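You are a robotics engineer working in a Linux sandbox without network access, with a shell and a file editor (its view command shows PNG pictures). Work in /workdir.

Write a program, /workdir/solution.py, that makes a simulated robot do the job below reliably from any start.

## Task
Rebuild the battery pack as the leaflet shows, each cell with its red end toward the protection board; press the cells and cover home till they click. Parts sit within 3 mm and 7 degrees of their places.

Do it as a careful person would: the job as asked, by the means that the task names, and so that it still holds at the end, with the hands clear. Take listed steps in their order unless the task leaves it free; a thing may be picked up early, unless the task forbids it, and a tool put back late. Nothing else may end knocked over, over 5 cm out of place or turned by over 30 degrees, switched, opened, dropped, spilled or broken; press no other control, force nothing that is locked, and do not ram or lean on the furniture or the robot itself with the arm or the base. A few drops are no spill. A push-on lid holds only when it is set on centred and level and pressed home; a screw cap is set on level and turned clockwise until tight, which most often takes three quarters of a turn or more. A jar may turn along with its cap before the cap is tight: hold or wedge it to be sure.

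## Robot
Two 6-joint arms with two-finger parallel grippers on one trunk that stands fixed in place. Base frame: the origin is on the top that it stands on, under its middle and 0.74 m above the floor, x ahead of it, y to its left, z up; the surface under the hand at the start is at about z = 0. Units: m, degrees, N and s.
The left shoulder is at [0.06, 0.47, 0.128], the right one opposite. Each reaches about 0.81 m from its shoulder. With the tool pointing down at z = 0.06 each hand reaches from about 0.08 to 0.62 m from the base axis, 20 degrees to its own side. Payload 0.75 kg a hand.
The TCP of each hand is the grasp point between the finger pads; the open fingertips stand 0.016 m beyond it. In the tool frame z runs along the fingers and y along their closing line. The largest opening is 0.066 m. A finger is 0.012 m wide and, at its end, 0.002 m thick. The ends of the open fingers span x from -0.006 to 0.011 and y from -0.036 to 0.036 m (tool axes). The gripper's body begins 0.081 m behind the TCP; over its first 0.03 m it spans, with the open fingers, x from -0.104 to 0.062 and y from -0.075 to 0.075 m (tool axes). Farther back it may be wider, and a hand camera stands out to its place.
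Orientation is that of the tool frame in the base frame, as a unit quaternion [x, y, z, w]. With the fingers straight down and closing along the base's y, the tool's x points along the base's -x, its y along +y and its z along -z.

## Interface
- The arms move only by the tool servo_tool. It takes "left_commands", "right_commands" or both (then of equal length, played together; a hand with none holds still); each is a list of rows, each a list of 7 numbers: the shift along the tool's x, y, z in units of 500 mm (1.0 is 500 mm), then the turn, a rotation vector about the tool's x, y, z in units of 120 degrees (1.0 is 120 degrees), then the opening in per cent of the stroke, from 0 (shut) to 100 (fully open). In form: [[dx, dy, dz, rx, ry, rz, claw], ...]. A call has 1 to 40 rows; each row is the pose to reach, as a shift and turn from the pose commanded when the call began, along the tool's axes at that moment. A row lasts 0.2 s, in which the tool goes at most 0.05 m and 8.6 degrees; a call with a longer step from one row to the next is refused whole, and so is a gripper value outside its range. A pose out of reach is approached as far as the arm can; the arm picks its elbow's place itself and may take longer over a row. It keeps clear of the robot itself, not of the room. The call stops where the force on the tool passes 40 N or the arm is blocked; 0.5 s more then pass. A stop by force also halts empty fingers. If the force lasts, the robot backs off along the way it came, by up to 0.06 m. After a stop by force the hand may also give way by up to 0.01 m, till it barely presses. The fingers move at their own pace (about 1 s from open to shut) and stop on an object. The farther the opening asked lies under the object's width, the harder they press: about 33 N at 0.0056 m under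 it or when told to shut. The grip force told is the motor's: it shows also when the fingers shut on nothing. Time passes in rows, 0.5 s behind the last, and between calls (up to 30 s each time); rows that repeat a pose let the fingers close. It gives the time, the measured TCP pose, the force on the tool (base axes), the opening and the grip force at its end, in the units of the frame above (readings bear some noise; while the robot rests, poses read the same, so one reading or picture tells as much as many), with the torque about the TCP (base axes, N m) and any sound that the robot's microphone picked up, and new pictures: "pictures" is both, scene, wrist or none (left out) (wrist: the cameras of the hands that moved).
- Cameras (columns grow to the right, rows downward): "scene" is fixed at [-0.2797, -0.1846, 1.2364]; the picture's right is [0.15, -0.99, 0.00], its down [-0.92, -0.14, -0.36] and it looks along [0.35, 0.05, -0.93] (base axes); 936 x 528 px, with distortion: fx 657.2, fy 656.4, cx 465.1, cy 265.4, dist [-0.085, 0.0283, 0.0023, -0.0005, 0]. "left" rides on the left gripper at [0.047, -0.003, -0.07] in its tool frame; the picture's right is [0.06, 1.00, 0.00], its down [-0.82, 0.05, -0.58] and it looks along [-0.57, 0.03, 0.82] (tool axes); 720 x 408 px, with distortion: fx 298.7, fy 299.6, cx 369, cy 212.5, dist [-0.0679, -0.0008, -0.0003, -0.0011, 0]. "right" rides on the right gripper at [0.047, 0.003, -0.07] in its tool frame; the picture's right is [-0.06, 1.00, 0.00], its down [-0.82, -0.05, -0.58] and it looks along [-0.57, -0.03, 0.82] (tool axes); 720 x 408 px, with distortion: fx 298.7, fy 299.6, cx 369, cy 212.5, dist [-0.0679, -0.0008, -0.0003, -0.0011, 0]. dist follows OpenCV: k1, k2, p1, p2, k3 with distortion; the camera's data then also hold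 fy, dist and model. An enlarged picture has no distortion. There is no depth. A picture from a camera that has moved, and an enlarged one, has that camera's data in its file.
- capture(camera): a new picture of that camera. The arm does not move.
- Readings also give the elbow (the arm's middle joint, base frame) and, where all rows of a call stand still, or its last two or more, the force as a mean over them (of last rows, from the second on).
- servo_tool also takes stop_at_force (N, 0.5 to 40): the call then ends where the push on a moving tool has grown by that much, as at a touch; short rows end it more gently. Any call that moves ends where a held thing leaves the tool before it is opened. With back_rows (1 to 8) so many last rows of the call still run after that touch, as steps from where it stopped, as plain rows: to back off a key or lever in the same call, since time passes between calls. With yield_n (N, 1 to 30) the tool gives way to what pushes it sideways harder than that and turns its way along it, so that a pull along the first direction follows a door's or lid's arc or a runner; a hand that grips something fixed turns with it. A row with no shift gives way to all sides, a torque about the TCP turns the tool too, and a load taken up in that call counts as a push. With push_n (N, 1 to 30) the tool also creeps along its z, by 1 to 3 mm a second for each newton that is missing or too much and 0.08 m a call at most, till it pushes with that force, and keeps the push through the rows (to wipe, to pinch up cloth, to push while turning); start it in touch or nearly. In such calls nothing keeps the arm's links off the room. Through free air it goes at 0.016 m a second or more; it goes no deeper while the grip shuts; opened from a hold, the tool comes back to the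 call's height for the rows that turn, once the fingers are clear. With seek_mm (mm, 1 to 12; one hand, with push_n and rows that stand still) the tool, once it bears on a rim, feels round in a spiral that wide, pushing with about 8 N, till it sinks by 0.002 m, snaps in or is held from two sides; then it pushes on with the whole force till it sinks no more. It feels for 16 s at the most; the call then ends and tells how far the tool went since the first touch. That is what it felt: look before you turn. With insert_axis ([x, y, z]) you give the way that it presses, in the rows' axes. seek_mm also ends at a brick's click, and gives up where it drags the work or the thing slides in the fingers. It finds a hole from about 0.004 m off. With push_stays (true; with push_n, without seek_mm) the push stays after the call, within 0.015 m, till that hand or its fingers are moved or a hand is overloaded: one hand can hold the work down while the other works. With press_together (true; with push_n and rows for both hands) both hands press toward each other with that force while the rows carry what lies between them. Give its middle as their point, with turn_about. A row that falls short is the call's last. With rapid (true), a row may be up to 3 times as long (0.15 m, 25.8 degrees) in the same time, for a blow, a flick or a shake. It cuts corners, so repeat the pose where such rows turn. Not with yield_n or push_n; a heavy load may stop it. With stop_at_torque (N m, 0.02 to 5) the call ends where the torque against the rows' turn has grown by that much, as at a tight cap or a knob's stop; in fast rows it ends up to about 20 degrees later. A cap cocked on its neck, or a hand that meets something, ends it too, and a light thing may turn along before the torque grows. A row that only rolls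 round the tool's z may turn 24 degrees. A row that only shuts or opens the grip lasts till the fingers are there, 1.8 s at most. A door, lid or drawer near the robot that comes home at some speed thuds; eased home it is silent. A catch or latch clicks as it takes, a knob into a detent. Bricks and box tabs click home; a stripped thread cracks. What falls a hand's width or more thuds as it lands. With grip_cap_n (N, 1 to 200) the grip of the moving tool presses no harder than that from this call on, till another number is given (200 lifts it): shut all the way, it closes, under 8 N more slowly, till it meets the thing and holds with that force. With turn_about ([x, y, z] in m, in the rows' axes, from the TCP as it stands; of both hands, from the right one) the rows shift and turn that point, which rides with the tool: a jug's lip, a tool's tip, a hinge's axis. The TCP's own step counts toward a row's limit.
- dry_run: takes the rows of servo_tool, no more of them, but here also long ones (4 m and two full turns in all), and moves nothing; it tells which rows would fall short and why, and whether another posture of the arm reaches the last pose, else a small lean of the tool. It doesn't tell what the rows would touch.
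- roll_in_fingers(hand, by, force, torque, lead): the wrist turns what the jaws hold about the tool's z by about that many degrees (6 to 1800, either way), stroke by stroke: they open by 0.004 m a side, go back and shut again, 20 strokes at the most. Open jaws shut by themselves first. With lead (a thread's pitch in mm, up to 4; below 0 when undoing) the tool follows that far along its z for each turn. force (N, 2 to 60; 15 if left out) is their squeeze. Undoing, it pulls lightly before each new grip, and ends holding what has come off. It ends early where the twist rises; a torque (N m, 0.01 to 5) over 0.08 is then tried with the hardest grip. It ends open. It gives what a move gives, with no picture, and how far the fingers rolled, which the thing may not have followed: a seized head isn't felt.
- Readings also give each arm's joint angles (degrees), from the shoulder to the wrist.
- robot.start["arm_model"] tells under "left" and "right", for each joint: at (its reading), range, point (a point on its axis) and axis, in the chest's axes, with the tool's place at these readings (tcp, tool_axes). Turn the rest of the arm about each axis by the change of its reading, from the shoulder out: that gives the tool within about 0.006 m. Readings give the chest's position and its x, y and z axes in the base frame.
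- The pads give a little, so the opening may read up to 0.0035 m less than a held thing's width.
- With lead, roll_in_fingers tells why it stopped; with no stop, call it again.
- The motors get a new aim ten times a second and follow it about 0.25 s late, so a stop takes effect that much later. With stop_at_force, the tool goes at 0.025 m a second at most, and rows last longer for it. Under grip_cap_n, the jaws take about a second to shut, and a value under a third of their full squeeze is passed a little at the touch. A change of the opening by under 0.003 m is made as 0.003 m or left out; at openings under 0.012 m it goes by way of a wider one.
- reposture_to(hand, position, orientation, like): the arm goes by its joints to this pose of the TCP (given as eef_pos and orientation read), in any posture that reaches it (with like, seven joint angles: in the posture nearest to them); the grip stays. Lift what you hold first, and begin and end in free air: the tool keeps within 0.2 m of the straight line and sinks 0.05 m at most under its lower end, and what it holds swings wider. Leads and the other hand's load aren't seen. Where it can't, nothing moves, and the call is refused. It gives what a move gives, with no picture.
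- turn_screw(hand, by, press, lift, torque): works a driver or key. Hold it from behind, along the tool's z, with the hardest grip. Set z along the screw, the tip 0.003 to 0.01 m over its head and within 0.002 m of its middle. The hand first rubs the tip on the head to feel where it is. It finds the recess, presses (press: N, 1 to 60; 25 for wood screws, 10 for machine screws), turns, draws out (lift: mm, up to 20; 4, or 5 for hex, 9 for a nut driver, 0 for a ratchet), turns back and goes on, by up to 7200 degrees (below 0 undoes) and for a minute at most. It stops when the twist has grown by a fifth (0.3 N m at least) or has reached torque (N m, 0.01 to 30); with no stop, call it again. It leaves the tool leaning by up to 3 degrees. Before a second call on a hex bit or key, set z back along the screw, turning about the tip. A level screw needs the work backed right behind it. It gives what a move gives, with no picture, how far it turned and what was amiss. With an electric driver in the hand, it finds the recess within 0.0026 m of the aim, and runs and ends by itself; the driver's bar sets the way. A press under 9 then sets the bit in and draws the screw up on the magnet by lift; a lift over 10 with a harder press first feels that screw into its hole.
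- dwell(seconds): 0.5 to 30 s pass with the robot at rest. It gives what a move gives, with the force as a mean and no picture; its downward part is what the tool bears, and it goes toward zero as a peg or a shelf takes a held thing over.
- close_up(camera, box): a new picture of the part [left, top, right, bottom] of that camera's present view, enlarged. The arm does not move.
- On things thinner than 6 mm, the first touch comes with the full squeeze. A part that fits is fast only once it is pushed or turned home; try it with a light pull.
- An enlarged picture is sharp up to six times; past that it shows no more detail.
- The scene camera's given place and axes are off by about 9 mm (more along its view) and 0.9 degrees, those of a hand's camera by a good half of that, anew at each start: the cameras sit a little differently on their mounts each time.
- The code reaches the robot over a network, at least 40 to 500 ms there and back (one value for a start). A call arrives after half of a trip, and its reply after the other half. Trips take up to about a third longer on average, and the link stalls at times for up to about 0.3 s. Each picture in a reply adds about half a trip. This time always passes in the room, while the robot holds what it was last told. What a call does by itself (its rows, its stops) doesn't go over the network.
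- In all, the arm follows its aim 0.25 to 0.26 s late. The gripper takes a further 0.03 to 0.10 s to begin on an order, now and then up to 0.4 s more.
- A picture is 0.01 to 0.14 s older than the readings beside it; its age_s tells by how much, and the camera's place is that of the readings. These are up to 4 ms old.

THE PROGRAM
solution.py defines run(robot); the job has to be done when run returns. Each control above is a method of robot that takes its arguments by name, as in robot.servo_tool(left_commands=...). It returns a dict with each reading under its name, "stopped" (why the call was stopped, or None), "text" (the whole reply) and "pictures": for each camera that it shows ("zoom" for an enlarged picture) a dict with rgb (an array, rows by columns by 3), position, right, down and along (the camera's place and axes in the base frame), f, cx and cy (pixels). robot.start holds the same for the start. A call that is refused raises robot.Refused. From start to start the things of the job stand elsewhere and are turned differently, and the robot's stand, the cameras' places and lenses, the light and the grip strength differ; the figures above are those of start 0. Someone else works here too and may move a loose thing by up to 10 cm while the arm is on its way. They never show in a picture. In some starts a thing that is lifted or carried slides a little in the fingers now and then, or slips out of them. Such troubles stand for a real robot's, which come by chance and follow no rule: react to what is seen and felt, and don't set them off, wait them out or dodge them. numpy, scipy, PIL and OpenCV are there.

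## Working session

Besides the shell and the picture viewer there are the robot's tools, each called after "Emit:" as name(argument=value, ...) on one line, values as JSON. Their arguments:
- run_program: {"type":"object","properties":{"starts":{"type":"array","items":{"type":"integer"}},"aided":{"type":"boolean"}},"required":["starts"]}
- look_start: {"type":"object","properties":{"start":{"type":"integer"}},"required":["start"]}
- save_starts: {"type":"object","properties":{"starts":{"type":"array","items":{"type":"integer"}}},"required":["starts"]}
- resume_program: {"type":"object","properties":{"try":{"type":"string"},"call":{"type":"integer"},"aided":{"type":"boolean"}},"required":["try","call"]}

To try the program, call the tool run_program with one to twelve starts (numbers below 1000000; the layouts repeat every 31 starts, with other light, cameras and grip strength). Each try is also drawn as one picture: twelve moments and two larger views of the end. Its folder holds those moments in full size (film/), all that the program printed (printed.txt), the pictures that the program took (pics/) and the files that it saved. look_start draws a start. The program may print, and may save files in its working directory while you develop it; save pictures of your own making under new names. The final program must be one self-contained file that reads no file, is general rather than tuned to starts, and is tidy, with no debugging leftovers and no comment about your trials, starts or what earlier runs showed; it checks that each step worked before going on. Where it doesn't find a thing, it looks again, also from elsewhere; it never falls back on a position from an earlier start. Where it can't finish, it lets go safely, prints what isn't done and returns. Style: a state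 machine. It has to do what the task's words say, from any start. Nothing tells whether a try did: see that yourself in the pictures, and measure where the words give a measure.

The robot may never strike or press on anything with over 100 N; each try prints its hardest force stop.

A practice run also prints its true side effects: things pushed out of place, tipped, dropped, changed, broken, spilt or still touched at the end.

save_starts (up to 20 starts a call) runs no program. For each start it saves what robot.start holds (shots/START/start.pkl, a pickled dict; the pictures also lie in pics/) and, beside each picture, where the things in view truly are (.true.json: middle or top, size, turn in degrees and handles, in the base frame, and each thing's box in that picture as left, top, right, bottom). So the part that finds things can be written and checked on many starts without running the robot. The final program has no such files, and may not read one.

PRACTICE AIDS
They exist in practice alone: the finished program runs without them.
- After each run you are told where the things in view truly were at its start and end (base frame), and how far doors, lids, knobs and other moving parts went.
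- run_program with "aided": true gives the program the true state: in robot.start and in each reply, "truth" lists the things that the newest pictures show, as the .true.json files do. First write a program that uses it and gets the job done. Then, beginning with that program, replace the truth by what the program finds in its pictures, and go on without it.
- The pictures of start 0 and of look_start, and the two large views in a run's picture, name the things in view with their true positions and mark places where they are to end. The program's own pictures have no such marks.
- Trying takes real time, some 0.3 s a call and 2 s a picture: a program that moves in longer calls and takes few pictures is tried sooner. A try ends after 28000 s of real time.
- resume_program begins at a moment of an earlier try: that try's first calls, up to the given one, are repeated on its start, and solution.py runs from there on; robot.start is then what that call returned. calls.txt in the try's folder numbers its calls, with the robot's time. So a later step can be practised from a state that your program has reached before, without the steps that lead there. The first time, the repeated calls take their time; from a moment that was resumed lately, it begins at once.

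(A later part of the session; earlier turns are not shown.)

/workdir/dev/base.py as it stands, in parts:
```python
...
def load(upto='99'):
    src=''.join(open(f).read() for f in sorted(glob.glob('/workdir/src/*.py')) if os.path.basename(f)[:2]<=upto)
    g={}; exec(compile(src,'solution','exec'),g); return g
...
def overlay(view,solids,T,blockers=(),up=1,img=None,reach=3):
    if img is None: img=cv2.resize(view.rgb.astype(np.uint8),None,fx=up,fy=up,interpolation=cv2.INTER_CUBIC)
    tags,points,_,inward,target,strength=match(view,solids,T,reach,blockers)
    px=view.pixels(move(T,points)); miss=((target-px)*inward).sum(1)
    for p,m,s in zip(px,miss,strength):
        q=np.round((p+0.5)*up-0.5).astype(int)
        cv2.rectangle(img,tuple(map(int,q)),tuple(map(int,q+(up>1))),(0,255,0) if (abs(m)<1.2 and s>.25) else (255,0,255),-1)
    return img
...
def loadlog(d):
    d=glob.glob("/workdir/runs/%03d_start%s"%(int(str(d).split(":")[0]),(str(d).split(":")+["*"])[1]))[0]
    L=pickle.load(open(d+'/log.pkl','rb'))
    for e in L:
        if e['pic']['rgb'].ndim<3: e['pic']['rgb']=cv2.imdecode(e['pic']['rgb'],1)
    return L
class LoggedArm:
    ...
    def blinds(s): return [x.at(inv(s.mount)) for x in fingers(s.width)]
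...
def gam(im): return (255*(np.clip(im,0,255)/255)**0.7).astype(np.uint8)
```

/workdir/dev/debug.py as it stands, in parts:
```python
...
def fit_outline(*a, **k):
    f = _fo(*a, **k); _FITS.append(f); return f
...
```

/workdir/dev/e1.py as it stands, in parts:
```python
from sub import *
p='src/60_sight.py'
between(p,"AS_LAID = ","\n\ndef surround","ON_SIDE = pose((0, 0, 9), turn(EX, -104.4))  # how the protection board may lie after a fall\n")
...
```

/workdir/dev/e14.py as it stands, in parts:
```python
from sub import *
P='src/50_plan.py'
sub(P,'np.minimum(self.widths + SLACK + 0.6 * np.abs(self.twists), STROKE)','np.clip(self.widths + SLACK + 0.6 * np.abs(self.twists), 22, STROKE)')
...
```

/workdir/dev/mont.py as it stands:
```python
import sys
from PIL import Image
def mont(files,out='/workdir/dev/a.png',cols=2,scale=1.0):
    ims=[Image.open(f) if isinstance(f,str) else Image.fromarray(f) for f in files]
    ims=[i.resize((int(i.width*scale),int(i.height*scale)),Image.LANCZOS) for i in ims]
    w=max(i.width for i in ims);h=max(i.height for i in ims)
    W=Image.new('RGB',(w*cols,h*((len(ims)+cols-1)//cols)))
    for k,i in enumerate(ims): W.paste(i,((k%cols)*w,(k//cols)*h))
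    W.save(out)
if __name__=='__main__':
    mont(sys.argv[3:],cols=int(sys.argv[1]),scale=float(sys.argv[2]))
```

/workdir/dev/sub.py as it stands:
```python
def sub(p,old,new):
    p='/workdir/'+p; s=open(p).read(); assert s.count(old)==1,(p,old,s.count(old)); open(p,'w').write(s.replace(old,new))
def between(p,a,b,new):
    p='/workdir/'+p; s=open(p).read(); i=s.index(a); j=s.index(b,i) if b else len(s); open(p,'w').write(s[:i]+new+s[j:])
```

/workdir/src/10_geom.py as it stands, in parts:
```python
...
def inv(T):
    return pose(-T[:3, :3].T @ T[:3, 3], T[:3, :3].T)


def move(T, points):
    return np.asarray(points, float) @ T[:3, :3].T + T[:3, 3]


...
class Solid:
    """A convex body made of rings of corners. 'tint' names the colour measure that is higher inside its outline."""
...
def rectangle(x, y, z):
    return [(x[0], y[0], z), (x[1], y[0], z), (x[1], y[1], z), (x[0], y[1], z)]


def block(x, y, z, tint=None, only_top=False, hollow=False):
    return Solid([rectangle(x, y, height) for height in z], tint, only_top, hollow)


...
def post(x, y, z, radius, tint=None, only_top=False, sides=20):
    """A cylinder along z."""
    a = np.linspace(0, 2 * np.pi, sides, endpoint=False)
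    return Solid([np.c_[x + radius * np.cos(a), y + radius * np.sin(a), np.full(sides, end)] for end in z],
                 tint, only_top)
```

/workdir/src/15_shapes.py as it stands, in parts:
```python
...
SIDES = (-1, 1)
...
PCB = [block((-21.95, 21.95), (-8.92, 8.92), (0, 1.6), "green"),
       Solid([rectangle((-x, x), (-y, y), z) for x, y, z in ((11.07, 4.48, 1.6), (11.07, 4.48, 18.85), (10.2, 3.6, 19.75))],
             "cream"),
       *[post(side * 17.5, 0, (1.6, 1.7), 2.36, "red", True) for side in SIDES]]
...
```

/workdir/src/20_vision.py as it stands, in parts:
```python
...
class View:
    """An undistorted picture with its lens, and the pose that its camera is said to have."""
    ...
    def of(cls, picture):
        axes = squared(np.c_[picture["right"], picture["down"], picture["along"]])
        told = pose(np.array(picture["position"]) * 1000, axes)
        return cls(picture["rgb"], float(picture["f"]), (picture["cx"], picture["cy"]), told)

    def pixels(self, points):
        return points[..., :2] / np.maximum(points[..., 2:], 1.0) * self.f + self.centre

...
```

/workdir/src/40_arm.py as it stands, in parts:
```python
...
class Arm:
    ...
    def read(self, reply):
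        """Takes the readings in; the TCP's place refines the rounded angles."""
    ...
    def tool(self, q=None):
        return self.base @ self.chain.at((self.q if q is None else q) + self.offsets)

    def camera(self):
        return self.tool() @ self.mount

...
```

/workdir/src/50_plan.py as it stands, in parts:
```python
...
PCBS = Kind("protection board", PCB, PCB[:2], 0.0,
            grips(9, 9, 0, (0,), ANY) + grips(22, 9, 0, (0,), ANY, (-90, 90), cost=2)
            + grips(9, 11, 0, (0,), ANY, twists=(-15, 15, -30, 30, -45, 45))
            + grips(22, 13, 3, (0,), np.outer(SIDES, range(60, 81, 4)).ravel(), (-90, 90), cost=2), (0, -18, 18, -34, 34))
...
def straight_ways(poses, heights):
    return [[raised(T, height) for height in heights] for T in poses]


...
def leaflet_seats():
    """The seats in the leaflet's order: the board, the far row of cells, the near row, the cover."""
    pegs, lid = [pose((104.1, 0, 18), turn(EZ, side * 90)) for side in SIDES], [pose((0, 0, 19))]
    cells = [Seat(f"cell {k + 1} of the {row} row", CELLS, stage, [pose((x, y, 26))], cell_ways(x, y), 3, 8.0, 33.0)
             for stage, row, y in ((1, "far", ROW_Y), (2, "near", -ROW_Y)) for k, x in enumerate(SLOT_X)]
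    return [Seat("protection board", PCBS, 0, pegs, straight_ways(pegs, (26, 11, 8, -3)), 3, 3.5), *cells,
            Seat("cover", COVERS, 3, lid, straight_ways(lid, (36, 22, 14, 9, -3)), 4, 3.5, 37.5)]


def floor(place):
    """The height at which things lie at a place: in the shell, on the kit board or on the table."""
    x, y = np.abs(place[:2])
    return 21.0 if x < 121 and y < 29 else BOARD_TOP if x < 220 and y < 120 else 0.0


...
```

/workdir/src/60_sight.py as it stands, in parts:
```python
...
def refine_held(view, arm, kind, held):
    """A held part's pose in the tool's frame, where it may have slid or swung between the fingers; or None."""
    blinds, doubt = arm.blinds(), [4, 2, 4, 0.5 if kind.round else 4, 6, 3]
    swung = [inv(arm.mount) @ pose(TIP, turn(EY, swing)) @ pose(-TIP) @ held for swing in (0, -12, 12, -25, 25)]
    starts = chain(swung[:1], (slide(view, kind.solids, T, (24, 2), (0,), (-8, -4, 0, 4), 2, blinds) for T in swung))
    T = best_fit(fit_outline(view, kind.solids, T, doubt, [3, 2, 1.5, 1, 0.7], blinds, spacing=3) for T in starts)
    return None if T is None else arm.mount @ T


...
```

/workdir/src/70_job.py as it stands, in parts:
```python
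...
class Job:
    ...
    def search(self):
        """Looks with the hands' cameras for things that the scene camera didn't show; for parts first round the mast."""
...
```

Emit:
run_program(starts=[420000,420008,420013,420021,420023], aided=true)

```text
start 420000: the program ran to its end; ended at 136 s after 76 calls; force stops 0; side effects: none; picture: runs/033_start420000/film.png
truly, at the start (base frame, m): green protection board middle [0.28, -0.251, 0.01], turned 119.0 degrees; green cell middle [0.17, 0.144, 0.014], turned -85.0 degrees; green cell middle [0.201, 0.05, 0.015], turned 90.0 degrees; green cell middle [0.086, -0.006, 0.009], turned -102.0 degrees; green cell middle [0.201, -0.15, 0.015], turned 90.0 degrees; green cell middle [0.283, 0.18, 0.015], turned 90.0 degrees; green cell middle [0.361, 0.171, 0.014], turned 15.0 degrees; battery cover middle [0.371, -0.02, 0.014], turned -90.0 degrees; battery shell middle [0.283, 0.0, 0.019], turned -90.0 degrees; beige kit board middle [0.283, 0.0, 0.006], turned -90.0 degrees; battery leaflet middle [0.526, 0.002, 0.133], turned -91.0 degrees; grey tray middle [0.388, 0.375, 0.02], turned -90.0 degrees; yellow cloth middle [0.396, 0.397, 0.023], its own corners [[0.417, 0.285, 0.005], [0.427, 0.399, 0.005], [0.317, 0.472, 0.005], [0.451, 0.364, 0.005]], 21% lying open
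truly, at the end (base frame, m): green protection board middle [0.283, -0.103, 0.028], turned 90.0 degrees; green cell middle [0.17, 0.144, 0.014], turned -85.0 degrees; green cell middle [0.201, 0.05, 0.015], turned 90.0 degrees; green cell middle [0.086, -0.006, 0.009], turned -102.0 degrees; green cell middle [0.201, -0.15, 0.015], turned 90.0 degrees; green cell middle [0.283, 0.18, 0.015], turned 90.0 degrees; green cell middle [0.361, 0.171, 0.014], turned 15.0 degrees; battery cover middle [0.371, -0.02, 0.014], turned -90.0 degrees; yellow cloth middle [0.396, 0.397, 0.023], its own corners [[0.417, 0.285, 0.005], [0.427, 0.399, 0.005], [0.317, 0.472, 0.005], [0.451, 0.364, 0.005]], 21% lying open; grey tray middle [0.388, 0.375, 0.02], turned -90.0 degrees
pred (3.2 0.0 25.2|y180.0 p0.1 r-0.1) ontable (2.7 -0.1 25.1|y179.6 p-4.0 r0.2)
carry (3.2 -0.0 24.3|y179.6 p-2.4 r-0.1)
seated (3.2 0.1 24.3|y179.4 p-2.4 r-0.4) in shell (103.7 -0.3 19.5|y-89.8 p-0.1 r0.2) 0.64
Stopped because None. Not done: cell 1 of the far row, cell 2 of the far row, cell 3 of the far row, cell 1 of the near row, cell 2 of the near row, cell 3 of the near row, cover.
be su ca ca se ch ch fi  19 pics 76 calls

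start 420008: the program ran to its end; ended at 152 s after 69 calls; force stops 0; side effects: none; picture: runs/033_start420008/film.png
truly, at the start (base frame, m): green protection board middle [0.253, -0.246, 0.01], turned -105.0 degrees; green cell middle [0.151, 0.15, 0.015], turned -90.0 degrees; green cell middle [0.122, 0.057, 0.014], turned -42.0 degrees; green cell middle [0.126, -0.057, 0.014], turned 169.0 degrees; green cell middle [0.151, -0.15, 0.015], turned 90.0 degrees; green cell middle [0.233, 0.18, 0.015], turned 90.0 degrees; green cell middle [0.333, 0.185, 0.014], turned -168.0 degrees; battery cover middle [0.321, -0.02, 0.014], turned -90.0 degrees; battery leaflet middle [0.476, -0.074, 0.133], turned -89.0 degrees; battery shell middle [0.233, 0.0, 0.019], turned -90.0 degrees; beige kit board middle [0.233, 0.0, 0.006], turned -90.0 degrees; grey tray middle [0.338, 0.375, 0.02], turned -90.0 degrees; yellow cloth middle [0.346, 0.397, 0.023], its own corners [[0.367, 0.285, 0.005], [0.377, 0.399, 0.005], [0.267, 0.472, 0.005], [0.401, 0.364, 0.005]], 21% lying open
truly, at the end (base frame, m): green protection board middle [0.233, -0.103, 0.028], turned -90.0 degrees; green cell middle [0.151, 0.15, 0.015], turned -90.0 degrees; green cell middle [0.122, 0.057, 0.014], turned -42.0 degrees; green cell middle [0.126, -0.057, 0.014], turned 169.0 degrees; green cell middle [0.151, -0.15, 0.015], turned 90.0 degrees; green cell middle [0.233, 0.18, 0.015], turned 90.0 degrees; green cell middle [0.333, 0.185, 0.014], turned -168.0 degrees; battery cover middle [0.321, -0.02, 0.014], turned -90.0 degrees; yellow cloth middle [0.346, 0.397, 0.023], its own corners [[0.367, 0.285, 0.005], [0.377, 0.399, 0.005], [0.267, 0.472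, 0.005], [0.401, 0.364, 0.005]], 21% lying open; grey tray middle [0.338, 0.375, 0.02], turned -90.0 degrees
pred (2.5 0.0 23.6|y179.6 p-0.1 r-0.1) ontable (1.8 0.2 23.8|y179.7 p-4.0 r-0.2)
carry (2.0 0.3 23.6|y179.9 p-3.2 r-0.8)
seated (2.1 0.2 22.5|y-180.0 p-3.7 r-0.7) in shell (103.6 0.9 19.9|y-90.3 p0.4 r-0.2) 0.85
Stopped because None. Not done: cell 1 of the far row, cell 2 of the far row, cell 3 of the far row, cell 1 of the near row, cell 2 of the near row, cell 3 of the near row, cover.
be su ca ca se ch ch fi  18 pics 69 calls

start 420013: the program ran to its end; ended at 119 s after 72 calls; force stops 0; side effects: none; picture: runs/033_start420013/film.png
truly, at the start (base frame, m): green protection board middle [0.161, -0.269, 0.015], turned 109.0 degrees; green cell middle [0.065, 0.091, 0.009], turned 121.0 degrees; green cell middle [0.154, 0.0, 0.014], turned 141.0 degrees; green cell middle [0.151, -0.1, 0.015], turned -90.0 degrees; green cell middle [0.018, -0.139, 0.009], turned -124.0 degrees; green cell middle [0.233, 0.13, 0.015], turned 90.0 degrees; green cell middle [0.308, 0.13, 0.015], turned -90.0 degrees; battery cover middle [0.321, -0.07, 0.014], turned -90.0 degrees; battery leaflet middle [0.48, -0.084, 0.133], turned -89.0 degrees; battery shell middle [0.233, -0.05, 0.019], turned -90.0 degrees; beige kit board middle [0.233, -0.05, 0.006], turned -90.0 degrees; grey tray middle [0.338, 0.325, 0.02], turned -90.0 degrees; yellow cloth middle [0.346, 0.347, 0.023], its own corners [[0.367, 0.235, 0.005], [0.377, 0.349, 0.005], [0.267, 0.422, 0.005], [0.401, 0.314, 0.005]], 21% lying open
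truly, at the end (base frame, m): green protection board middle [0.233, -0.153, 0.028], turned 90.0 degrees; green cell middle [0.065, 0.091, 0.009], turned 121.0 degrees; green cell middle [0.154, 0.001, 0.014], turned 141.0 degrees; green cell middle [0.151, -0.1, 0.015], turned -90.0 degrees; green cell middle [0.018, -0.139, 0.009], turned -124.0 degrees; green cell middle [0.233, 0.13, 0.015], turned 90.0 degrees; green cell middle [0.308, 0.13, 0.015], turned -90.0 degrees; battery cover middle [0.321, -0.07, 0.014], turned -90.0 degrees; yellow cloth middle [0.346, 0.347, 0.023], its own corners [[0.367, 0.235, 0.005], [0.377, 0.349, 0.005], [0.267, 0.422, 0.005], [0.401, 0.314, 0.005]], 21% lying open; grey tray middle [0.338, 0.325, 0.02], turned -90.0 degrees
pred (3.3 0.0 24.4|y179.9 p-0.2 r-0.3) ontable (3.2 0.2 24.1|y-179.7 p-2.1 r-0.5)
carry (3.4 0.1 23.2|y-179.6 p-4.0 r-0.5)
seated (3.2 -0.0 24.1|y-179.9 p-1.8 r0.2) in shell (103.6 -0.1 19.4|y89.8 p-2.1 r-0.5) 0.93
Stopped because None. Not done: cell 1 of the far row, cell 2 of the far row, cell 3 of the far row, cell 1 of the near row, cell 2 of the near row, cell 3 of the near row, cover.
be su ca ca se ch ch fi  18 pics 72 calls

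start 420021: the program ran to its end; ended at 142 s after 79 calls; force stops 0; side effects: none; picture: runs/033_start420021/film.png
truly, at the start (base frame, m): green protection board middle [0.297, -0.235, 0.01], turned 77.0 degrees; green cell middle [0.17, 0.124, 0.014], turned -123.0 degrees; green cell middle [0.181, -0.034, 0.014], turned 136.0 degrees; green cell middle [0.187, -0.092, 0.014], turned -4.0 degrees; green cell middle [0.201, -0.15, 0.015], turned 90.0 degrees; green cell middle [0.283, 0.18, 0.015], turned 90.0 degrees; green cell middle [0.358, 0.18, 0.015], turned -90.0 degrees; battery cover middle [0.383, -0.081, 0.014], turned -92.0 degrees; battery shell middle [0.283, 0.0, 0.019], turned -90.0 degrees; beige kit board middle [0.283, 0.0, 0.006], turned -90.0 degrees; battery leaflet middle [0.528, 0.0, 0.133], turned -90.0 degrees; grey tray middle [0.388, 0.375, 0.02], turned -90.0 degrees; yellow cloth middle [0.396, 0.397, 0.023], its own corners [[0.417, 0.285, 0.005], [0.427, 0.399, 0.005], [0.317, 0.472, 0.005], [0.451, 0.364, 0.005]], 21% lying open
truly, at the end (base frame, m): green protection board middle [0.283, -0.104, 0.028], turned 90.0 degrees; green cell middle [0.17, 0.124, 0.014], turned -123.0 degrees; green cell middle [0.181, -0.034, 0.014], turned 136.0 degrees; green cell middle [0.187, -0.092, 0.014], turned -4.0 degrees; green cell middle [0.201, -0.15, 0.015], turned 90.0 degrees; green cell middle [0.283, 0.18, 0.015], turned 90.0 degrees; green cell middle [0.358, 0.18, 0.015], turned -90.0 degrees; battery cover middle [0.383, -0.081, 0.014], turned -92.0 degrees; yellow cloth middle [0.396, 0.397, 0.023], its own corners [[0.417, 0.285, 0.005], [0.427, 0.399, 0.005], [0.317, 0.472, 0.005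], [0.451, 0.364, 0.005]], 21% lying open; grey tray middle [0.388, 0.375, 0.02], turned -90.0 degrees
pred (1.7 0.0 24.9|y179.8 p-0.2 r0.2) ontable (1.3 -0.1 24.7|y179.4 p-4.4 r0.5)
carry (1.4 -0.1 24.4|y179.6 p-4.2 r0.4)
seated (1.4 0.1 24.4|y179.7 p-2.7 r-0.4) in shell (103.5 0.4 20.3|y-90.2 p-1.8 r0.6) 0.93
Stopped because None. Not done: cell 1 of the far row, cell 2 of the far row, cell 3 of the far row, cell 1 of the near row, cell 2 of the near row, cell 3 of the near row, cover.
be su ca ca se ch ch fi  18 pics 79 calls

start 420023: the program ran to its end; ended at 139 s after 70 calls; force stops 0; side effects: none; picture: runs/033_start420023/film.png
truly, at the start (base frame, m): green protection board middle [0.197, -0.203, 0.013], turned 85.0 degrees; green cell middle [0.251, 0.15, 0.015], turned -90.0 degrees; green cell middle [0.184, -0.012, 0.012], turned 158.0 degrees; green cell middle [0.25, -0.014, 0.015], turned -86.0 degrees; green cell middle [0.251, -0.15, 0.015], turned 90.0 degrees; green cell middle [0.333, 0.18, 0.015], turned 90.0 degrees; green cell middle [0.391, 0.231, 0.009], turned 0.0 degrees; battery cover middle [0.421, -0.02, 0.014], turned -90.0 degrees; battery shell middle [0.333, 0.0, 0.019], turned -90.0 degrees; beige kit board middle [0.333, 0.0, 0.006], turned -90.0 degrees; battery leaflet middle [0.575, -0.014, 0.133], turned -92.0 degrees; grey tray middle [0.438, 0.375, 0.02], turned -90.0 degrees; yellow cloth middle [0.446, 0.397, 0.023], its own corners [[0.467, 0.285, 0.005], [0.477, 0.4, 0.005], [0.367, 0.472, 0.005], [0.501, 0.364, 0.005]], 21% lying open
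truly, at the end (base frame, m): green protection board middle [0.334, -0.103, 0.028], turned 90.0 degrees; green cell middle [0.251, 0.15, 0.015], turned -90.0 degrees; green cell middle [0.184, -0.012, 0.012], turned 158.0 degrees; green cell middle [0.25, -0.014, 0.015], turned -86.0 degrees; green cell middle [0.251, -0.15, 0.015], turned 90.0 degrees; green cell middle [0.333, 0.18, 0.015], turned 90.0 degrees; green cell middle [0.391, 0.231, 0.009], turned 0.0 degrees; battery cover middle [0.421, -0.02, 0.014], turned -90.0 degrees; yellow cloth middle [0.446, 0.397, 0.023], its own corners [[0.467, 0.285, 0.005], [0.477, 0.4, 0.005], [0.367, 0.472, 0.005], [0.501, 0.364, 0.005]], 21% lying open; grey tray middle [0.438, 0.375, 0.02], turned -90.0 degrees
pred (3.0 0.0 24.1|y180.0 p-3.9 r-0.1) ontable (3.4 -0.1 23.4|y-179.7 p-4.3 r0.3)
carry (3.4 0.0 23.0|y-179.9 p-7.8 r0.0)
seated (3.2 -0.0 24.1|y-180.0 p-4.3 r0.2) in shell (103.6 0.0 19.5|y90.2 p-3.8 r0.1) 0.95
Stopped because None. Not done: cell 1 of the far row, cell 2 of the far row, cell 3 of the far row, cell 1 of the near row, cell 2 of the near row, cell 3 of the near row, cover.
be su ca ca se ch ch fi  18 pics 70 calls
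```

```bash
cd /workdir/dev; cat > u2.py <<'EOF'
from base import *
ims=[]
for st in (420000,420008,420013,420021):
    L=loadlog('33:%d'%st)
    i=[k for k,e in enumerate(L) if e['name']=='grasp'][0]
    e=L[i]; v=View.of(e['pic']); a=LoggedArm(e)
    C=inv(a.mount)@inv(e['hold'])
    T=inv(a.mount)@refine_held(v,a,PCBS,inv(e['hold']))
    # refit with pitch frozen
    F=fit_outline(v,PCB,C,[4,2,4,4,0.01,3],[3,2,1.5,1,0.7],a.blinds(),spacing=3)
    print(st,'frozen',(a.mount@F.T)[:3,3],'%.2f'%F.support,'pred',inv(e['hold'])[:3,3])
    up=4
    im=overlay(v,PCB,F.T,a.blinds(),up=up,img=cv2.resize(gam(v.rgb),None,fx=up,fy=up,interpolation=cv2.INTER_CUBIC))
    c=(v.pixels(move(C,(0,0,6)))*up).astype(int); x0=max(c[0]-230,0); y0=max(c[1]-420,0)
    ims.append(im[y0:y0+800,x0:x0+460])
mont(ims,cols=4)
EOF
python u2.py
```

```text
420000 frozen [ 3.01 -0.08 25.26] 0.93 pred [ 3.24  0.   25.18]
420008 frozen [ 1.83  0.2  24.82] 0.97 pred [ 2.46  0.   23.6 ]
420013 frozen [ 3.22  0.18 24.6 ] 0.96 pred [ 3.27  0.   24.43]
420021 frozen [ 1.41 -0.13 25.33] 0.98 pred [ 1.67  0.   24.94]
```

View /workdir/dev/a.png

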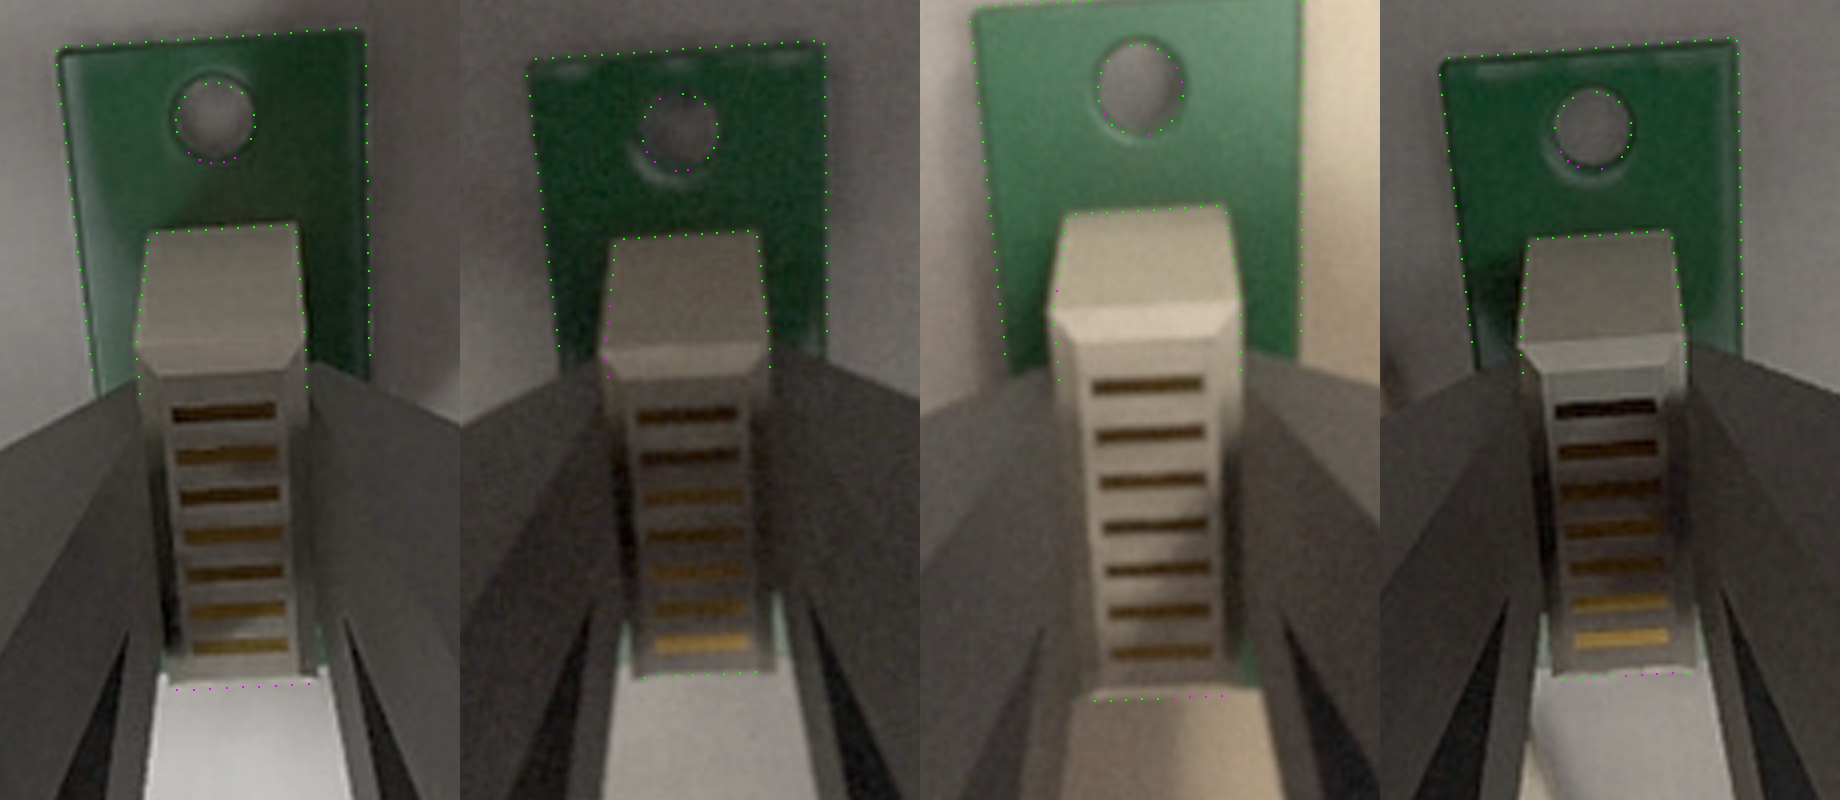

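```bash
cd /workdir/dev; cat > u3.py <<'EOF'
from base import *
import base
D=[]
for d in sorted(glob.glob('/workdir/runs/0*_start*')):
    r=int(d.split('/')[-1][:3])
    if r not in (25,26,27,29,31,33): continue
    L=pickle.load(open(d+'/log.pkl','rb'))
    for k,e in enumerate(L):
        if e['name']=='carry' and e.get('part',('',))[0].startswith('prot') and e.get('hold') is not None and L[k-1]['name'] in('approach',) or (e['name']=='grasp' and r==33):
            P=e['part'][1]
            if abs(P[2,0])<0.03 and abs(P[2,1])<0.03:
                e['pic']['rgb']=cv2.imdecode(e['pic']['rgb'],1); e['tag']=d.split('/')[-1]; D.append(e)
pickle.dump(D,open('u3.pkl','wb')); print(len(D))
EOF
python u3.py; cat > u4.py <<'EOF'
from base import *
D=pickle.load(open('u3.pkl','rb'))
D=[(View.of(e['pic']),LoggedArm(e),inv(e['hold']),e['tag']) for e in D]
def model(cx=11.07,z1=18.85,tx=10.2,z2=19.75,hz=1.6,hr=2.36,bx=21.95,hole=True,by=8.92):
    return [block((-bx,bx),(-by,by),(0,1.6),"green"),Solid([rectangle((-x,x),(-y,y),z) for x,y,z in ((cx,4.48,1.6),(cx,4.48,z1),(tx,3.6,z2))],"cream"),*[post(s*17.5,0,(hz,hz+.1),hr,"red",True) for s in SIDES if hole]]
def ev(name,S,dp=6,show=False):
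    R=[]
    for v,a,h,tag in D:
        if abs(h[0,0])<0.9: continue
        F=fit_outline(v,S,inv(a.mount)@h,[4,2,4,4,dp,3],[3,2,1.5,1,0.7],a.blinds(),spacing=3); T=a.mount@F.T
        R.append([*(T-h)[:3,3],np.degrees(np.arcsin(T[2,0])-np.arcsin(h[2,0]))*np.sign(-h[0,0]),F.support])
        if show: print(tag,np.array(R[-1]))
    R=np.array(R); print(name.ljust(22),len(R),'med',np.median(R,0),'mad',1.48*np.median(abs(R-np.median(R,0)),0))
if __name__=='__main__':
    ev('now',model(),show=True); ev('dp2',model(),2); ev('dp1',model(),1); ev('dp.5',model(),.5)
    ev('nohole',model(hole=False)); ev('hz.8',model(hz=.8,hr=2.25)); ev('hz.4',model(hz=.4,hr=2.25)); ev('z-.4',model(z1=18.45,z2=19.35)); ev('tx10',model(tx=9.9)); ev('cx',model(cx=10.9,tx=10)); ev('bx',model(bx=22.1)); ev('bx-',model(bx=21.8)); ev('by',model(by=9.0));ev('by',model(by=8.8))
EOF
python u4.py
```

```text
38
025_start310000 [ 0.14  0.   -0.58 -2.27  0.96]
025_start310002 [-0.52 -0.11 -0.12 -2.88  0.86]
025_start310005 [ 0.18 -0.06  0.02 -1.86  0.98]
025_start310024 [-0.58  0.07 -0.71 -2.42  0.97]
025_start310026 [ 0.42  0.06 -1.27 -0.38  0.88]
025_start310028 [-0.07  0.08 -0.97 -3.2   0.93]
025_start700045 [ 0.22  0.06 -1.05  1.01  0.86]
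026_start310012 [ 1.53  0.09 -0.93 -2.51  0.82]
027_start310009 [ 1.95  0.12  2.35 -2.82  0.12]
027_start310011 [ 0.69 -0.09  0.22 -1.41  0.13]
027_start310011 [ 1.42 -1.5  -0.45  0.39  0.23]
027_start310014 [ 3.18  1.35 -0.88  0.33  0.21]
027_start310014 [ 0.92  0.45  0.21 -0.52  0.19]
027_start310014 [-0.34  0.74  1.9  -1.73  0.18]
027_start310014 [-0.5   0.02 -1.21 -2.83  0.99]
027_start310015 [ 3.08 -0.29 -2.13  2.56  0.19]
029_start420000 [ 0.02 -0.01 -0.44 -3.78  0.82]
029_start420002 [ 0.31 -0.06 -0.44 -2.65  0.99]
029_start420003 [ 0.48 -0.17  0.56  0.33  0.82]
029_start420004 [ 0.09 -0.1   0.05 -0.23  0.96]
029_start420005 [-0.09 -0.   -0.51 -2.65  0.85]
029_start420008 [-0.02 -0.02 -0.28 -3.89  0.92]
029_start420009 [ 0.82  0.08 -1.04 -3.9   0.91]
029_start420011 [-0.19  0.1  -0.9  -2.78  0.93]
031_start420012 [ 0.18  0.22 -0.27 -1.4   0.99]
031_start420013 [-0.19  0.1  -1.04 -3.2   0.91]
031_start420014 [ 0.52  0.03 -1.16 -2.61  0.94]
031_start420015 [-0.24 -0.01 -0.42 -1.9   0.92]
031_start420016 [-0.1   0.22  0.32 -1.23  0.92]
031_start420019 [ 0.67  0.24 -1.35 -0.29  0.83]
031_start420021 [-0.6  -0.15 -0.73 -4.09  0.93]
031_start420022 [-0.3  -0.1   0.   -3.35  0.95]
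031_start420023 [-0.07  0.11 -0.8  -2.72  0.91]
033_start420000 [-0.54 -0.09 -0.07 -4.03  0.92]
033_start420008 [-0.66  0.21  0.19 -3.85  0.91]
033_start420013 [-0.06  0.16 -0.35 -1.83  0.9 ]
033_start420021 [-0.4  -0.1  -0.27 -4.08  0.92]
now                    37 med [ 0.02  0.03 -0.44 -2.51  0.91] mad [0.59 0.14 0.69 1.62 0.08]
dp2                    37 med [ 0.1   0.03 -0.3  -0.5   0.92] mad [0.57 0.17 0.85 0.45 0.09]
dp1                    37 med [ 0.11  0.04 -0.17 -0.13  0.92] mad [0.53 0.19 0.74 0.12 0.09]
dp.5                   37 med [ 0.11  0.05 -0.12 -0.03  0.93] mad [0.51 0.19 0.75 0.03 0.08]
nohole                 37 med [ 0.11  0.03 -0.58 -2.21  0.9 ] mad [0.54 0.15 0.75 1.78 0.1 ]
hz.8                   37 med [ 0.11  0.03 -0.58 -2.21  0.9 ] mad [0.54 0.15 0.75 1.78 0.1 ]
hz.4                   37 med [ 0.11  0.03 -0.58 -2.21  0.9 ] mad [0.54 0.15 0.75 1.78 0.1 ]
z-.4                   37 med [ 0.16  0.06 -0.74 -1.66  0.9 ] mad [0.48 0.2  0.62 1.83 0.07]
tx10                   37 med [ 0.02  0.02 -0.44 -2.51  0.91] mad [0.59 0.14 0.69 1.62 0.08]
cx                     37 med [ 0.07  0.07 -0.25 -1.73  0.91] mad [0.61 0.19 0.62 1.56 0.05]
bx                     37 med [-0.15  0.05 -0.34 -2.81  0.9 ] mad [0.72 0.16 0.71 1.8  0.07]
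bx-                    37 med [ 0.24  0.05 -0.52 -2.11  0.91] mad [0.6  0.19 0.77 1.65 0.06]
by                     37 med [ 0.03  0.02 -0.4  -2.49  0.9 ] mad [0.61 0.19 0.68 1.62 0.08]
by                     37 med [ 0.02  0.08 -0.73 -2.01  0.88] mad [0.64 0.16 1.05 2.21 0.09]
```

```bash
cd /workdir/dev; cat > u5.py <<'EOF'
from u4 import *
A=[]
for d in sorted(glob.glob('/workdir/runs/0*_start*')):
    r=int(d.split('/')[-1][:3])
    if r not in (25,29,31): continue
    L=pickle.load(open(d+'/log.pkl','rb'))
    for k,e in enumerate(L[:-1]):
        if e['name']=='approach' and e.get('part',('',))[0].startswith('prot') and L[k+1]['name']=='carry':
            P=L[k+1]['part'][1]
            if abs(P[2,0])<0.03 and abs(P[2,1])<0.03:
                e['pic']['rgb']=cv2.imdecode(e['pic']['rgb'],1); A.append((View.of(e['pic']),LoggedArm(e),P))
def ev2(name,S):
    R=[]
    for v,a,P in A:
        F=fit_outline(v,S,inv(a.camera())@P,[6]*6,[3,2,1,1,0.7],a.blinds(),spacing=3); T=a.camera()@F.T
        sg=np.sign(T[:3,0]@a.tool()[:3,0])
        R.append([T[2,3]-floor(T[:3,3]),np.degrees(np.arcsin(T[2,0]))*sg,np.degrees(np.arcsin(T[2,1])),F.support])
    R=np.array(R); print('   table'.ljust(22),len(R),'med',np.median(R,0),'mad',1.48*np.median(abs(R-np.median(R,0)),0),R[:,3].mean())
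for k in (dict(),dict(cx=10.95,z1=18.5,z2=19.5,tx=10),dict(cx=10.9,z1=18.4,z2=19.4,tx=10),dict(cx=10.8,z1=18.6,z2=19.6,tx=9.9),dict(cx=11,z1=18.2,z2=19.3,tx=10),dict(cx=10.9,z1=18.4,z2=19.4,tx=10,bx=21.85)):
    print(k); ev('held',model(**k)); ev2('',model(**k))
EOF
python u5.py
```

```text
{}
held                   37 med [ 0.02  0.03 -0.44 -2.51  0.91] mad [0.59 0.14 0.69 1.62 0.08]
   table               25 med [0.1  0.4  0.01 0.99] mad [0.37 0.23 0.24 0.01] 0.9802400005242481
{'cx': 10.95, 'z1': 18.5, 'z2': 19.5, 'tx': 10}
held                   37 med [ 0.16  0.04 -0.49 -1.4   0.92] mad [0.54 0.2  0.63 1.12 0.05]
   table               25 med [0.53 1.05 0.02 0.99] mad [0.33 0.22 0.29 0.01] 0.9812949807659258
{'cx': 10.9, 'z1': 18.4, 'z2': 19.4, 'tx': 10}
held                   37 med [ 0.27  0.03 -0.61 -0.95  0.91] mad [0.58 0.21 0.67 1.34 0.05]
   table               25 med [0.64 1.3  0.11 0.99] mad [0.36 0.23 0.36 0.01] 0.9802276607891376
{'cx': 10.8, 'z1': 18.6, 'z2': 19.6, 'tx': 9.9}
held                   37 med [ 0.23  0.03 -0.71 -1.34  0.9 ] mad [0.53 0.22 0.82 1.77 0.05]
   table               25 med [0.61 1.31 0.01 0.99] mad [0.34 0.25 0.25 0.01] 0.9778104116844964
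{'cx': 11, 'z1': 18.2, 'z2': 19.3, 'tx': 10}
held                   37 med [ 0.23  0.02 -0.76 -1.13  0.91] mad [0.51 0.19 0.62 1.09 0.07]
   table               25 med [0.68 1.28 0.02 0.99] mad [0.37 0.23 0.35 0.01] 0.9807513407036424
{'cx': 10.9, 'z1': 18.4, 'z2': 19.4, 'tx': 10, 'bx': 21.85}
held                   37 med [ 0.36  0.02 -0.7  -0.9   0.92] mad [0.47 0.19 0.63 0.81 0.08]
   table               25 med [0.92 1.03 0.03 0.99] mad [0.35 0.24 0.33 0.01] 0.979458761804568
```

```bash
cd /workdir/dev; cat > /tmp/e.py <<'EOF'
import sys; sys.path.insert(0,'/workdir/dev')
from sub import sub
sub('src/60_sight.py',"[4, 2, 4, 0.5 if kind.round else 4, 6, 3]","[4, 2, 4, 0.5 if kind.round else 4, 3 if kind is PCBS else 6, 3]")
sub('src/50_plan.py',"straight_ways(pegs, (26, 11, 8, -3)), 3, 3.5)","straight_ways(pegs, (26, 11, 8, -3)), 3, 4.0)")
EOF
python /tmp/e.py; cat > covstat.py <<'EOF'
import glob,re,sys
for run in sys.argv[1:]:
  for f in sorted(glob.glob('/workdir/runs/%03d_start*/log.txt'%int(run))):
    S=re.split(r'\n> ',open(f).read()); seat=None
    for k,s in enumerate(S):
        if s.startswith('choose'):
            m=re.search(r'plan (.*?) (left|right)',s); seat=m and (m.group(1),m.group(2)[0])
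        if s.startswith('lay') and 'cover' in seat[0]:
            g=re.findall(r'glide \w+ \((.*?)\) (\[.*?\]) (\[.*?\])',s); st=re.findall(r'settle \w+ (\[.*?\]) (\S+)',s)
            h=re.findall(r'refine_held \((.*?)\) (\S{4})',S[k-1])[-1]
            lastg=g[3] if len(g)>3 else g[-1]
            b=re.findall(r'lead_for .*?\] (\d+) \(\S+ \S+ (\S+)\|',S[k+1])
            print(f.split('start')[1][:6].strip('/').rjust(6),seat[1],h[0].ljust(36),h[1],st[-1][0].ljust(17),st[-1][1],len(g),lastg[0].ljust(19),lastg[1].ljust(17),lastg[2].ljust(19),S[k+1][:5],*[x[1] for x in b],S[k+2][:3])
EOF
python covstat.py 25 26 27 29 31
```

```text
310000 r 3.1 -0.0 21.4|y-180.0 p-0.1 r-0.4    1.00 [-0.1  0.5 -1. ]  0.52 5 0.1 -0.1 26.1|t1    [-0.2  0.1  4.5]  [ 1.   2.1 11. ]    press 43.4 39.6 39.3 38.4 cho
310002 r 2.4 0.0 21.3|y179.7 p0.0 r-0.5       1.00 [-0.1 -0.3  0.5]  0.54 5 -1.4 0.2 27.8|t1    [-1.2 -0.   6.5]  [-1.  -1.9  8.5]    press 41.3 39.0 38.8 37.8 cho
310005 r 2.9 -0.2 23.7|y-179.5 p0.5 r0.1      1.00 [ 0.8  0.6 -0.5]  0.18 5 0.3 0.5 28.0|t0     [-0.3  0.1  4.2]  [-0.3 -1.2  6.9]    press 42.9 39.4 39.1 38.3 cho
310024 l 0.7 -0.1 24.1|y0.3 p8.4 r-0.2        0.99 [ 0.5  1.5 -0.1]  0.28 4 1.9 2.3 35.0|t9     [ 0.8  1.9 10.5]  [ 0.8  1.9 14.7]    back_ car
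310024 l 0.7 -0.0 23.9|y0.3 p8.5 r0.0         0.99 [ 0.   0.4 -0.5]  0.32 5 1.2 0.9 28.8|t9     [0.1 0.5 4.4]     [ 0.  -1.4 11.7]    press 43.4 39.7 39.5 38.7 cho
310026 l 2.0 -0.0 20.8|y0.3 p-0.0 r-0.4       0.99 [-0.4 -0.5  0. ]  0.10 5 0.9 0.2 27.0|t0     [-0.3  0.3  6.2]  [-1.2  2.1 14.3]    press 42.4 39.0 38.8 38.1 cho
310028 r 1.9 0.2 22.5|y179.7 p-0.3 r-0.6      1.00 [-0.3 -0.2  0.2]  0.12 5 -0.5 -0.0 27.9|t0   [0.2 0.2 5.3]     [-0.9 -3.2  8.5]    press 44.2 39.6 39.5 38.5 cho
700045 r 3.1 -0.1 23.2|y179.7 p0.1 r0.2       1.00 [-0.  -0.7 -0.8]  0.59 5 -0.2 -0.0 27.7|t0   [-0.6  0.2  4.5]  [-0.9  1.5 11.9]    press 41.5 39.5 39.4 38.3 cho
310008 r 3.6 0.1 21.3|y179.9 p0.2 r-0.4       1.00 [-0.1 -0.1 -1.4]  0.33 5 0.6 0.6 26.1|t0     [-0.1  0.2  4.5]  [-2.2 -4.4  8.7]    press 44.2 39.1 38.1 cho
310012 r 1.3 -0.1 24.8|y179.5 p-0.3 r0.4      1.00 [0.7 0.3 0.3]     0.50 5 -0.2 0.4 29.8|t1    [-0.2  0.6  4.9]  [ 0.  -1.1  2.2]    press 44.1 39.7 39.4 38.8 cho
310014 r 2.6 0.0 21.8|y-179.7 p0.0 r-0.2      1.00 [-0.   0.1 -0.2]  0.34 5 -1.0 0.6 26.5|t0    [-0.5  0.6  4.5]  [-2.1 -3.2  8.8]    press 45.7 39.6 39.2 38.4 cho
420000 r 2.4 -0.1 22.6|y-180.0 p-0.2 r0.1     1.00 [ 0.  -0.6  0.5]  0.28 5 -0.2 -0.1 26.9|t0   [-0.2 -0.   4.4]  [ 1.   3.9 10.7]    press 42.6 39.6 39.4 38.4 cho
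420001 r 2.4 0.0 22.7|y-179.6 p0.4 r-0.3      1.00 [-0.6 -0.1 -1.4]  0.34 5 -0.7 0.0 27.4|t0    [-0.1 -0.2  4.4]  [1.3 2.4 6. ]       press 43.8 39.5 39.3 38.7 cho
420002 r 3.6 -0.1 21.7|y180.0 p0.3 r0.1       1.00 [-0.4 -0.3 -0.7]  0.18 5 0.4 0.1 26.4|t0     [-0.   0.3  4.4]  [-1.4 -1.7  9. ]    press 42.7 39.5 39.2 38.1 cho
420003 l 3.1 0.1 23.3|y-179.9 p-0.4 r-0.1     1.00 [0.  0.3 0.6]     0.22 5 1.0 1.0 27.3|t0     [0.5 0.9 3.9]     [0.9 0.  9.9]       press 44.2 39.2 38.9 37.9 cho
420004 r 3.2 -0.1 22.5|y179.4 p-0.0 r-0.7     1.00 [ 0.4 -0.4 -0.2]  0.47 5 0.7 -0.7 27.4|t1    [ 0.  -0.7  4.9]  [-3.  -4.9  6.6]    press 44.9 39.3 38.5 37.7 cho
420006 l 3.4 0.0 21.1|y0.2 p-0.3 r-0.1        0.98 [ 0.2 -0.5  0.2]  0.16 5 -0.7 0.8 25.5|t1    [-0.3  0.   4.4]  [-0.9  2.9 10.5]    press 41.9 40.0 39.6 38.7 cho
420007 l 0.9 0.1 22.3|y179.9 p-0.6 r0.3       1.00 [-0.7 -0.   0.1]  0.32 5 0.3 0.5 27.1|t0     [1.2 0.2 4.3]     [ 2.  -1.6  7.6]    press 44.4 40.3 38.7 cho
420008 l 1.8 0.3 22.6|y-179.3 p0.0 r-0.7      1.00 [-0.8  0.3 -1.6]  0.52 5 0.4 0.4 27.1|t1     [0.6 0.6 4.1]     [ 0.9 -2.3  9.5]    press 44.4 39.6 38.4 cho
420009 l 1.5 0.1 21.6|y0.3 p-0.1 r0.4         1.00 [-0.   0.7 -0.2]  0.46 5 1.3 0.2 26.9|t0     [-0.2 -0.2  5.2]  [-2.2  3.3 10. ]    press 42.0 40.1 39.9 39.1 cho
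420010 r 2.4 -0.3 21.7|y-179.7 p-0.1 r0.9     0.99 [ 0.8 -0.2 -1.4]  0.19 5 -1.0 -0.1 26.6|t1   [-0.6  0.1  5. ]  [-0.9 -0.9  7.8]    press 44.3 39.5 38.8 38.2 cho
420011 r 2.3 -0.0 22.2|y-180.0 p0.0 r-0.0     1.00 [ 0.3  0.  -0.9]  0.56 5 -0.6 -0.2 26.4|t0   [-0.3  0.4  4.5]  [-1.  -0.1  9.2]    press 42.0 39.2 38.0 cho
420012 l 1.5 0.1 21.8|y-0.5 p7.7 r0.2         0.99 [-0.1 -0.1  0.8]  0.27 4 1.1 2.7 33.0|t8     [ 0.5  2.3 10.8]  [-0.9  3.4 16.7]    back_ car
420012 l 1.4 0.1 21.7|y-0.4 p8.1 r0.3         0.99 [ 0.5 -0.1 -0.1]  0.33 5 1.1 0.5 28.3|t8     [0.4 0.1 6.1]     [-2.1  5.3 11.2]    press 41.3 39.7 39.5 38.5 cho
420013 r 2.2 0.0 21.9|y-179.9 p-0.3 r-0.1     1.00 [ 0.1  0.3 -0.5]  0.17 5 -0.5 0.2 26.4|t0    [0.3 0.3 4.3]     [ 1.9 -0.9  9.6]    press 44.1 39.6 39.4 38.5 cho
420014 l 2.7 0.1 21.0|y-0.1 p0.0 r0.2         0.96 [ 0.2  0.4 -0.5]  0.14 5 0.1 -0.1 27.2|t1    [-0.1 -0.1  6.1]  [-0.2  1.2 12.1]    press 44.1 39.7 39.5 38.6 cho
420016 r 2.3 -0.1 21.2|y-179.7 p0.3 r0.1      1.00 [ 0.3  0.  -0.7]  0.37 5 0.9 0.1 25.7|t0     [ 1.1 -0.1  4.6]  [-1.6 -3.9  3. ]    press 41.6 39.5 39.5 39.4 38.6 cho
420017 l 2.0 0.0 22.7|y179.9 p-0.1 r0.0       1.00 [-0.  -0.1  0.4]  0.32 5 0.5 1.0 26.8|t0     [0.8 0.1 3.9]     [ 1.7 -1.  11.2]    press 45.4 39.4 38.1 cho
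420018 r 4.7 -0.1 22.3|y179.9 p-0.0 r0.0      1.00 [0.1 0.5 0.8]     0.38 4 0.2 1.3 33.1|t1     [-1.5  0.9 10.6]  [-0.1 -2.8 18.2]    back_ car
420018 r 4.6 -0.1 22.2|y179.9 p-0.7 r0.1      1.00 [ 0.2 -0.8 -0.2]  0.28 5 1.5 0.0 27.2|t1     [-0.1 -0.4  4.7]  [-1.  -1.3  9. ]    press 43.3 39.8 39.5 38.5 cho
420019 r 2.5 -0.1 23.2|y179.8 p-0.0 r-0.0     0.98 [-0.2  0.3 -0.1]  0.28 5 -0.8 -0.2 27.3|t1   [-0.3 -0.1  4.3]  [2.6 2.2 9.5]       press 41.0 39.3 39.3 38.4 cho
420020 l 1.5 0.2 21.7|y0.1 p8.0 r-0.2         1.00 [-1.  -0.9  0.7]  0.38 5 1.3 0.2 28.0|t8     [-0.2 -0.3  5.7]  [-6.5 11.7  8.9]    press 42.4 39.7 39.5 38.5 cho
420021 r 4.3 -0.1 21.8|y-179.8 p0.5 r-0.2     1.00 [ 0.3 -0.2 -1.1]  0.21 5 1.1 0.2 26.4|t1     [-0.3 -0.4  4.3]  [-2.  -0.4  7.4]    press 43.3 39.5 38.1 cho
420022 r 3.9 0.0 21.8|y179.7 p0.1 r-0.1       0.99 [ 0.5 -0.1 -0.6]  0.28 5 1.0 0.5 27.4|t0     [0.1 0.2 5.8]     [-2.9 -0.7  7.2]    press 44.5 39.6 39.3 38.6 cho
420023 r 1.0 -0.0 23.3|y179.8 p-7.9 r0.0      0.99 [-0.6 -0.1  0.1]  0.23 4 -3.7 0.3 30.5|t9    [-2.6 -0.2  6.7]  [0.7 1.9 8.4]       back_ car
420023 r 0.6 -0.0 23.2|y179.9 p-10.3 r0.0     0.98 [-0.4 -0.5 -0.4]  0.35 5 -1.4 0.2 27.7|t11   [-0.2 -0.3  3.9]  [-1.7 -3.1  6.4]    press 43.2 40.0 39.7 38.7 cho
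```

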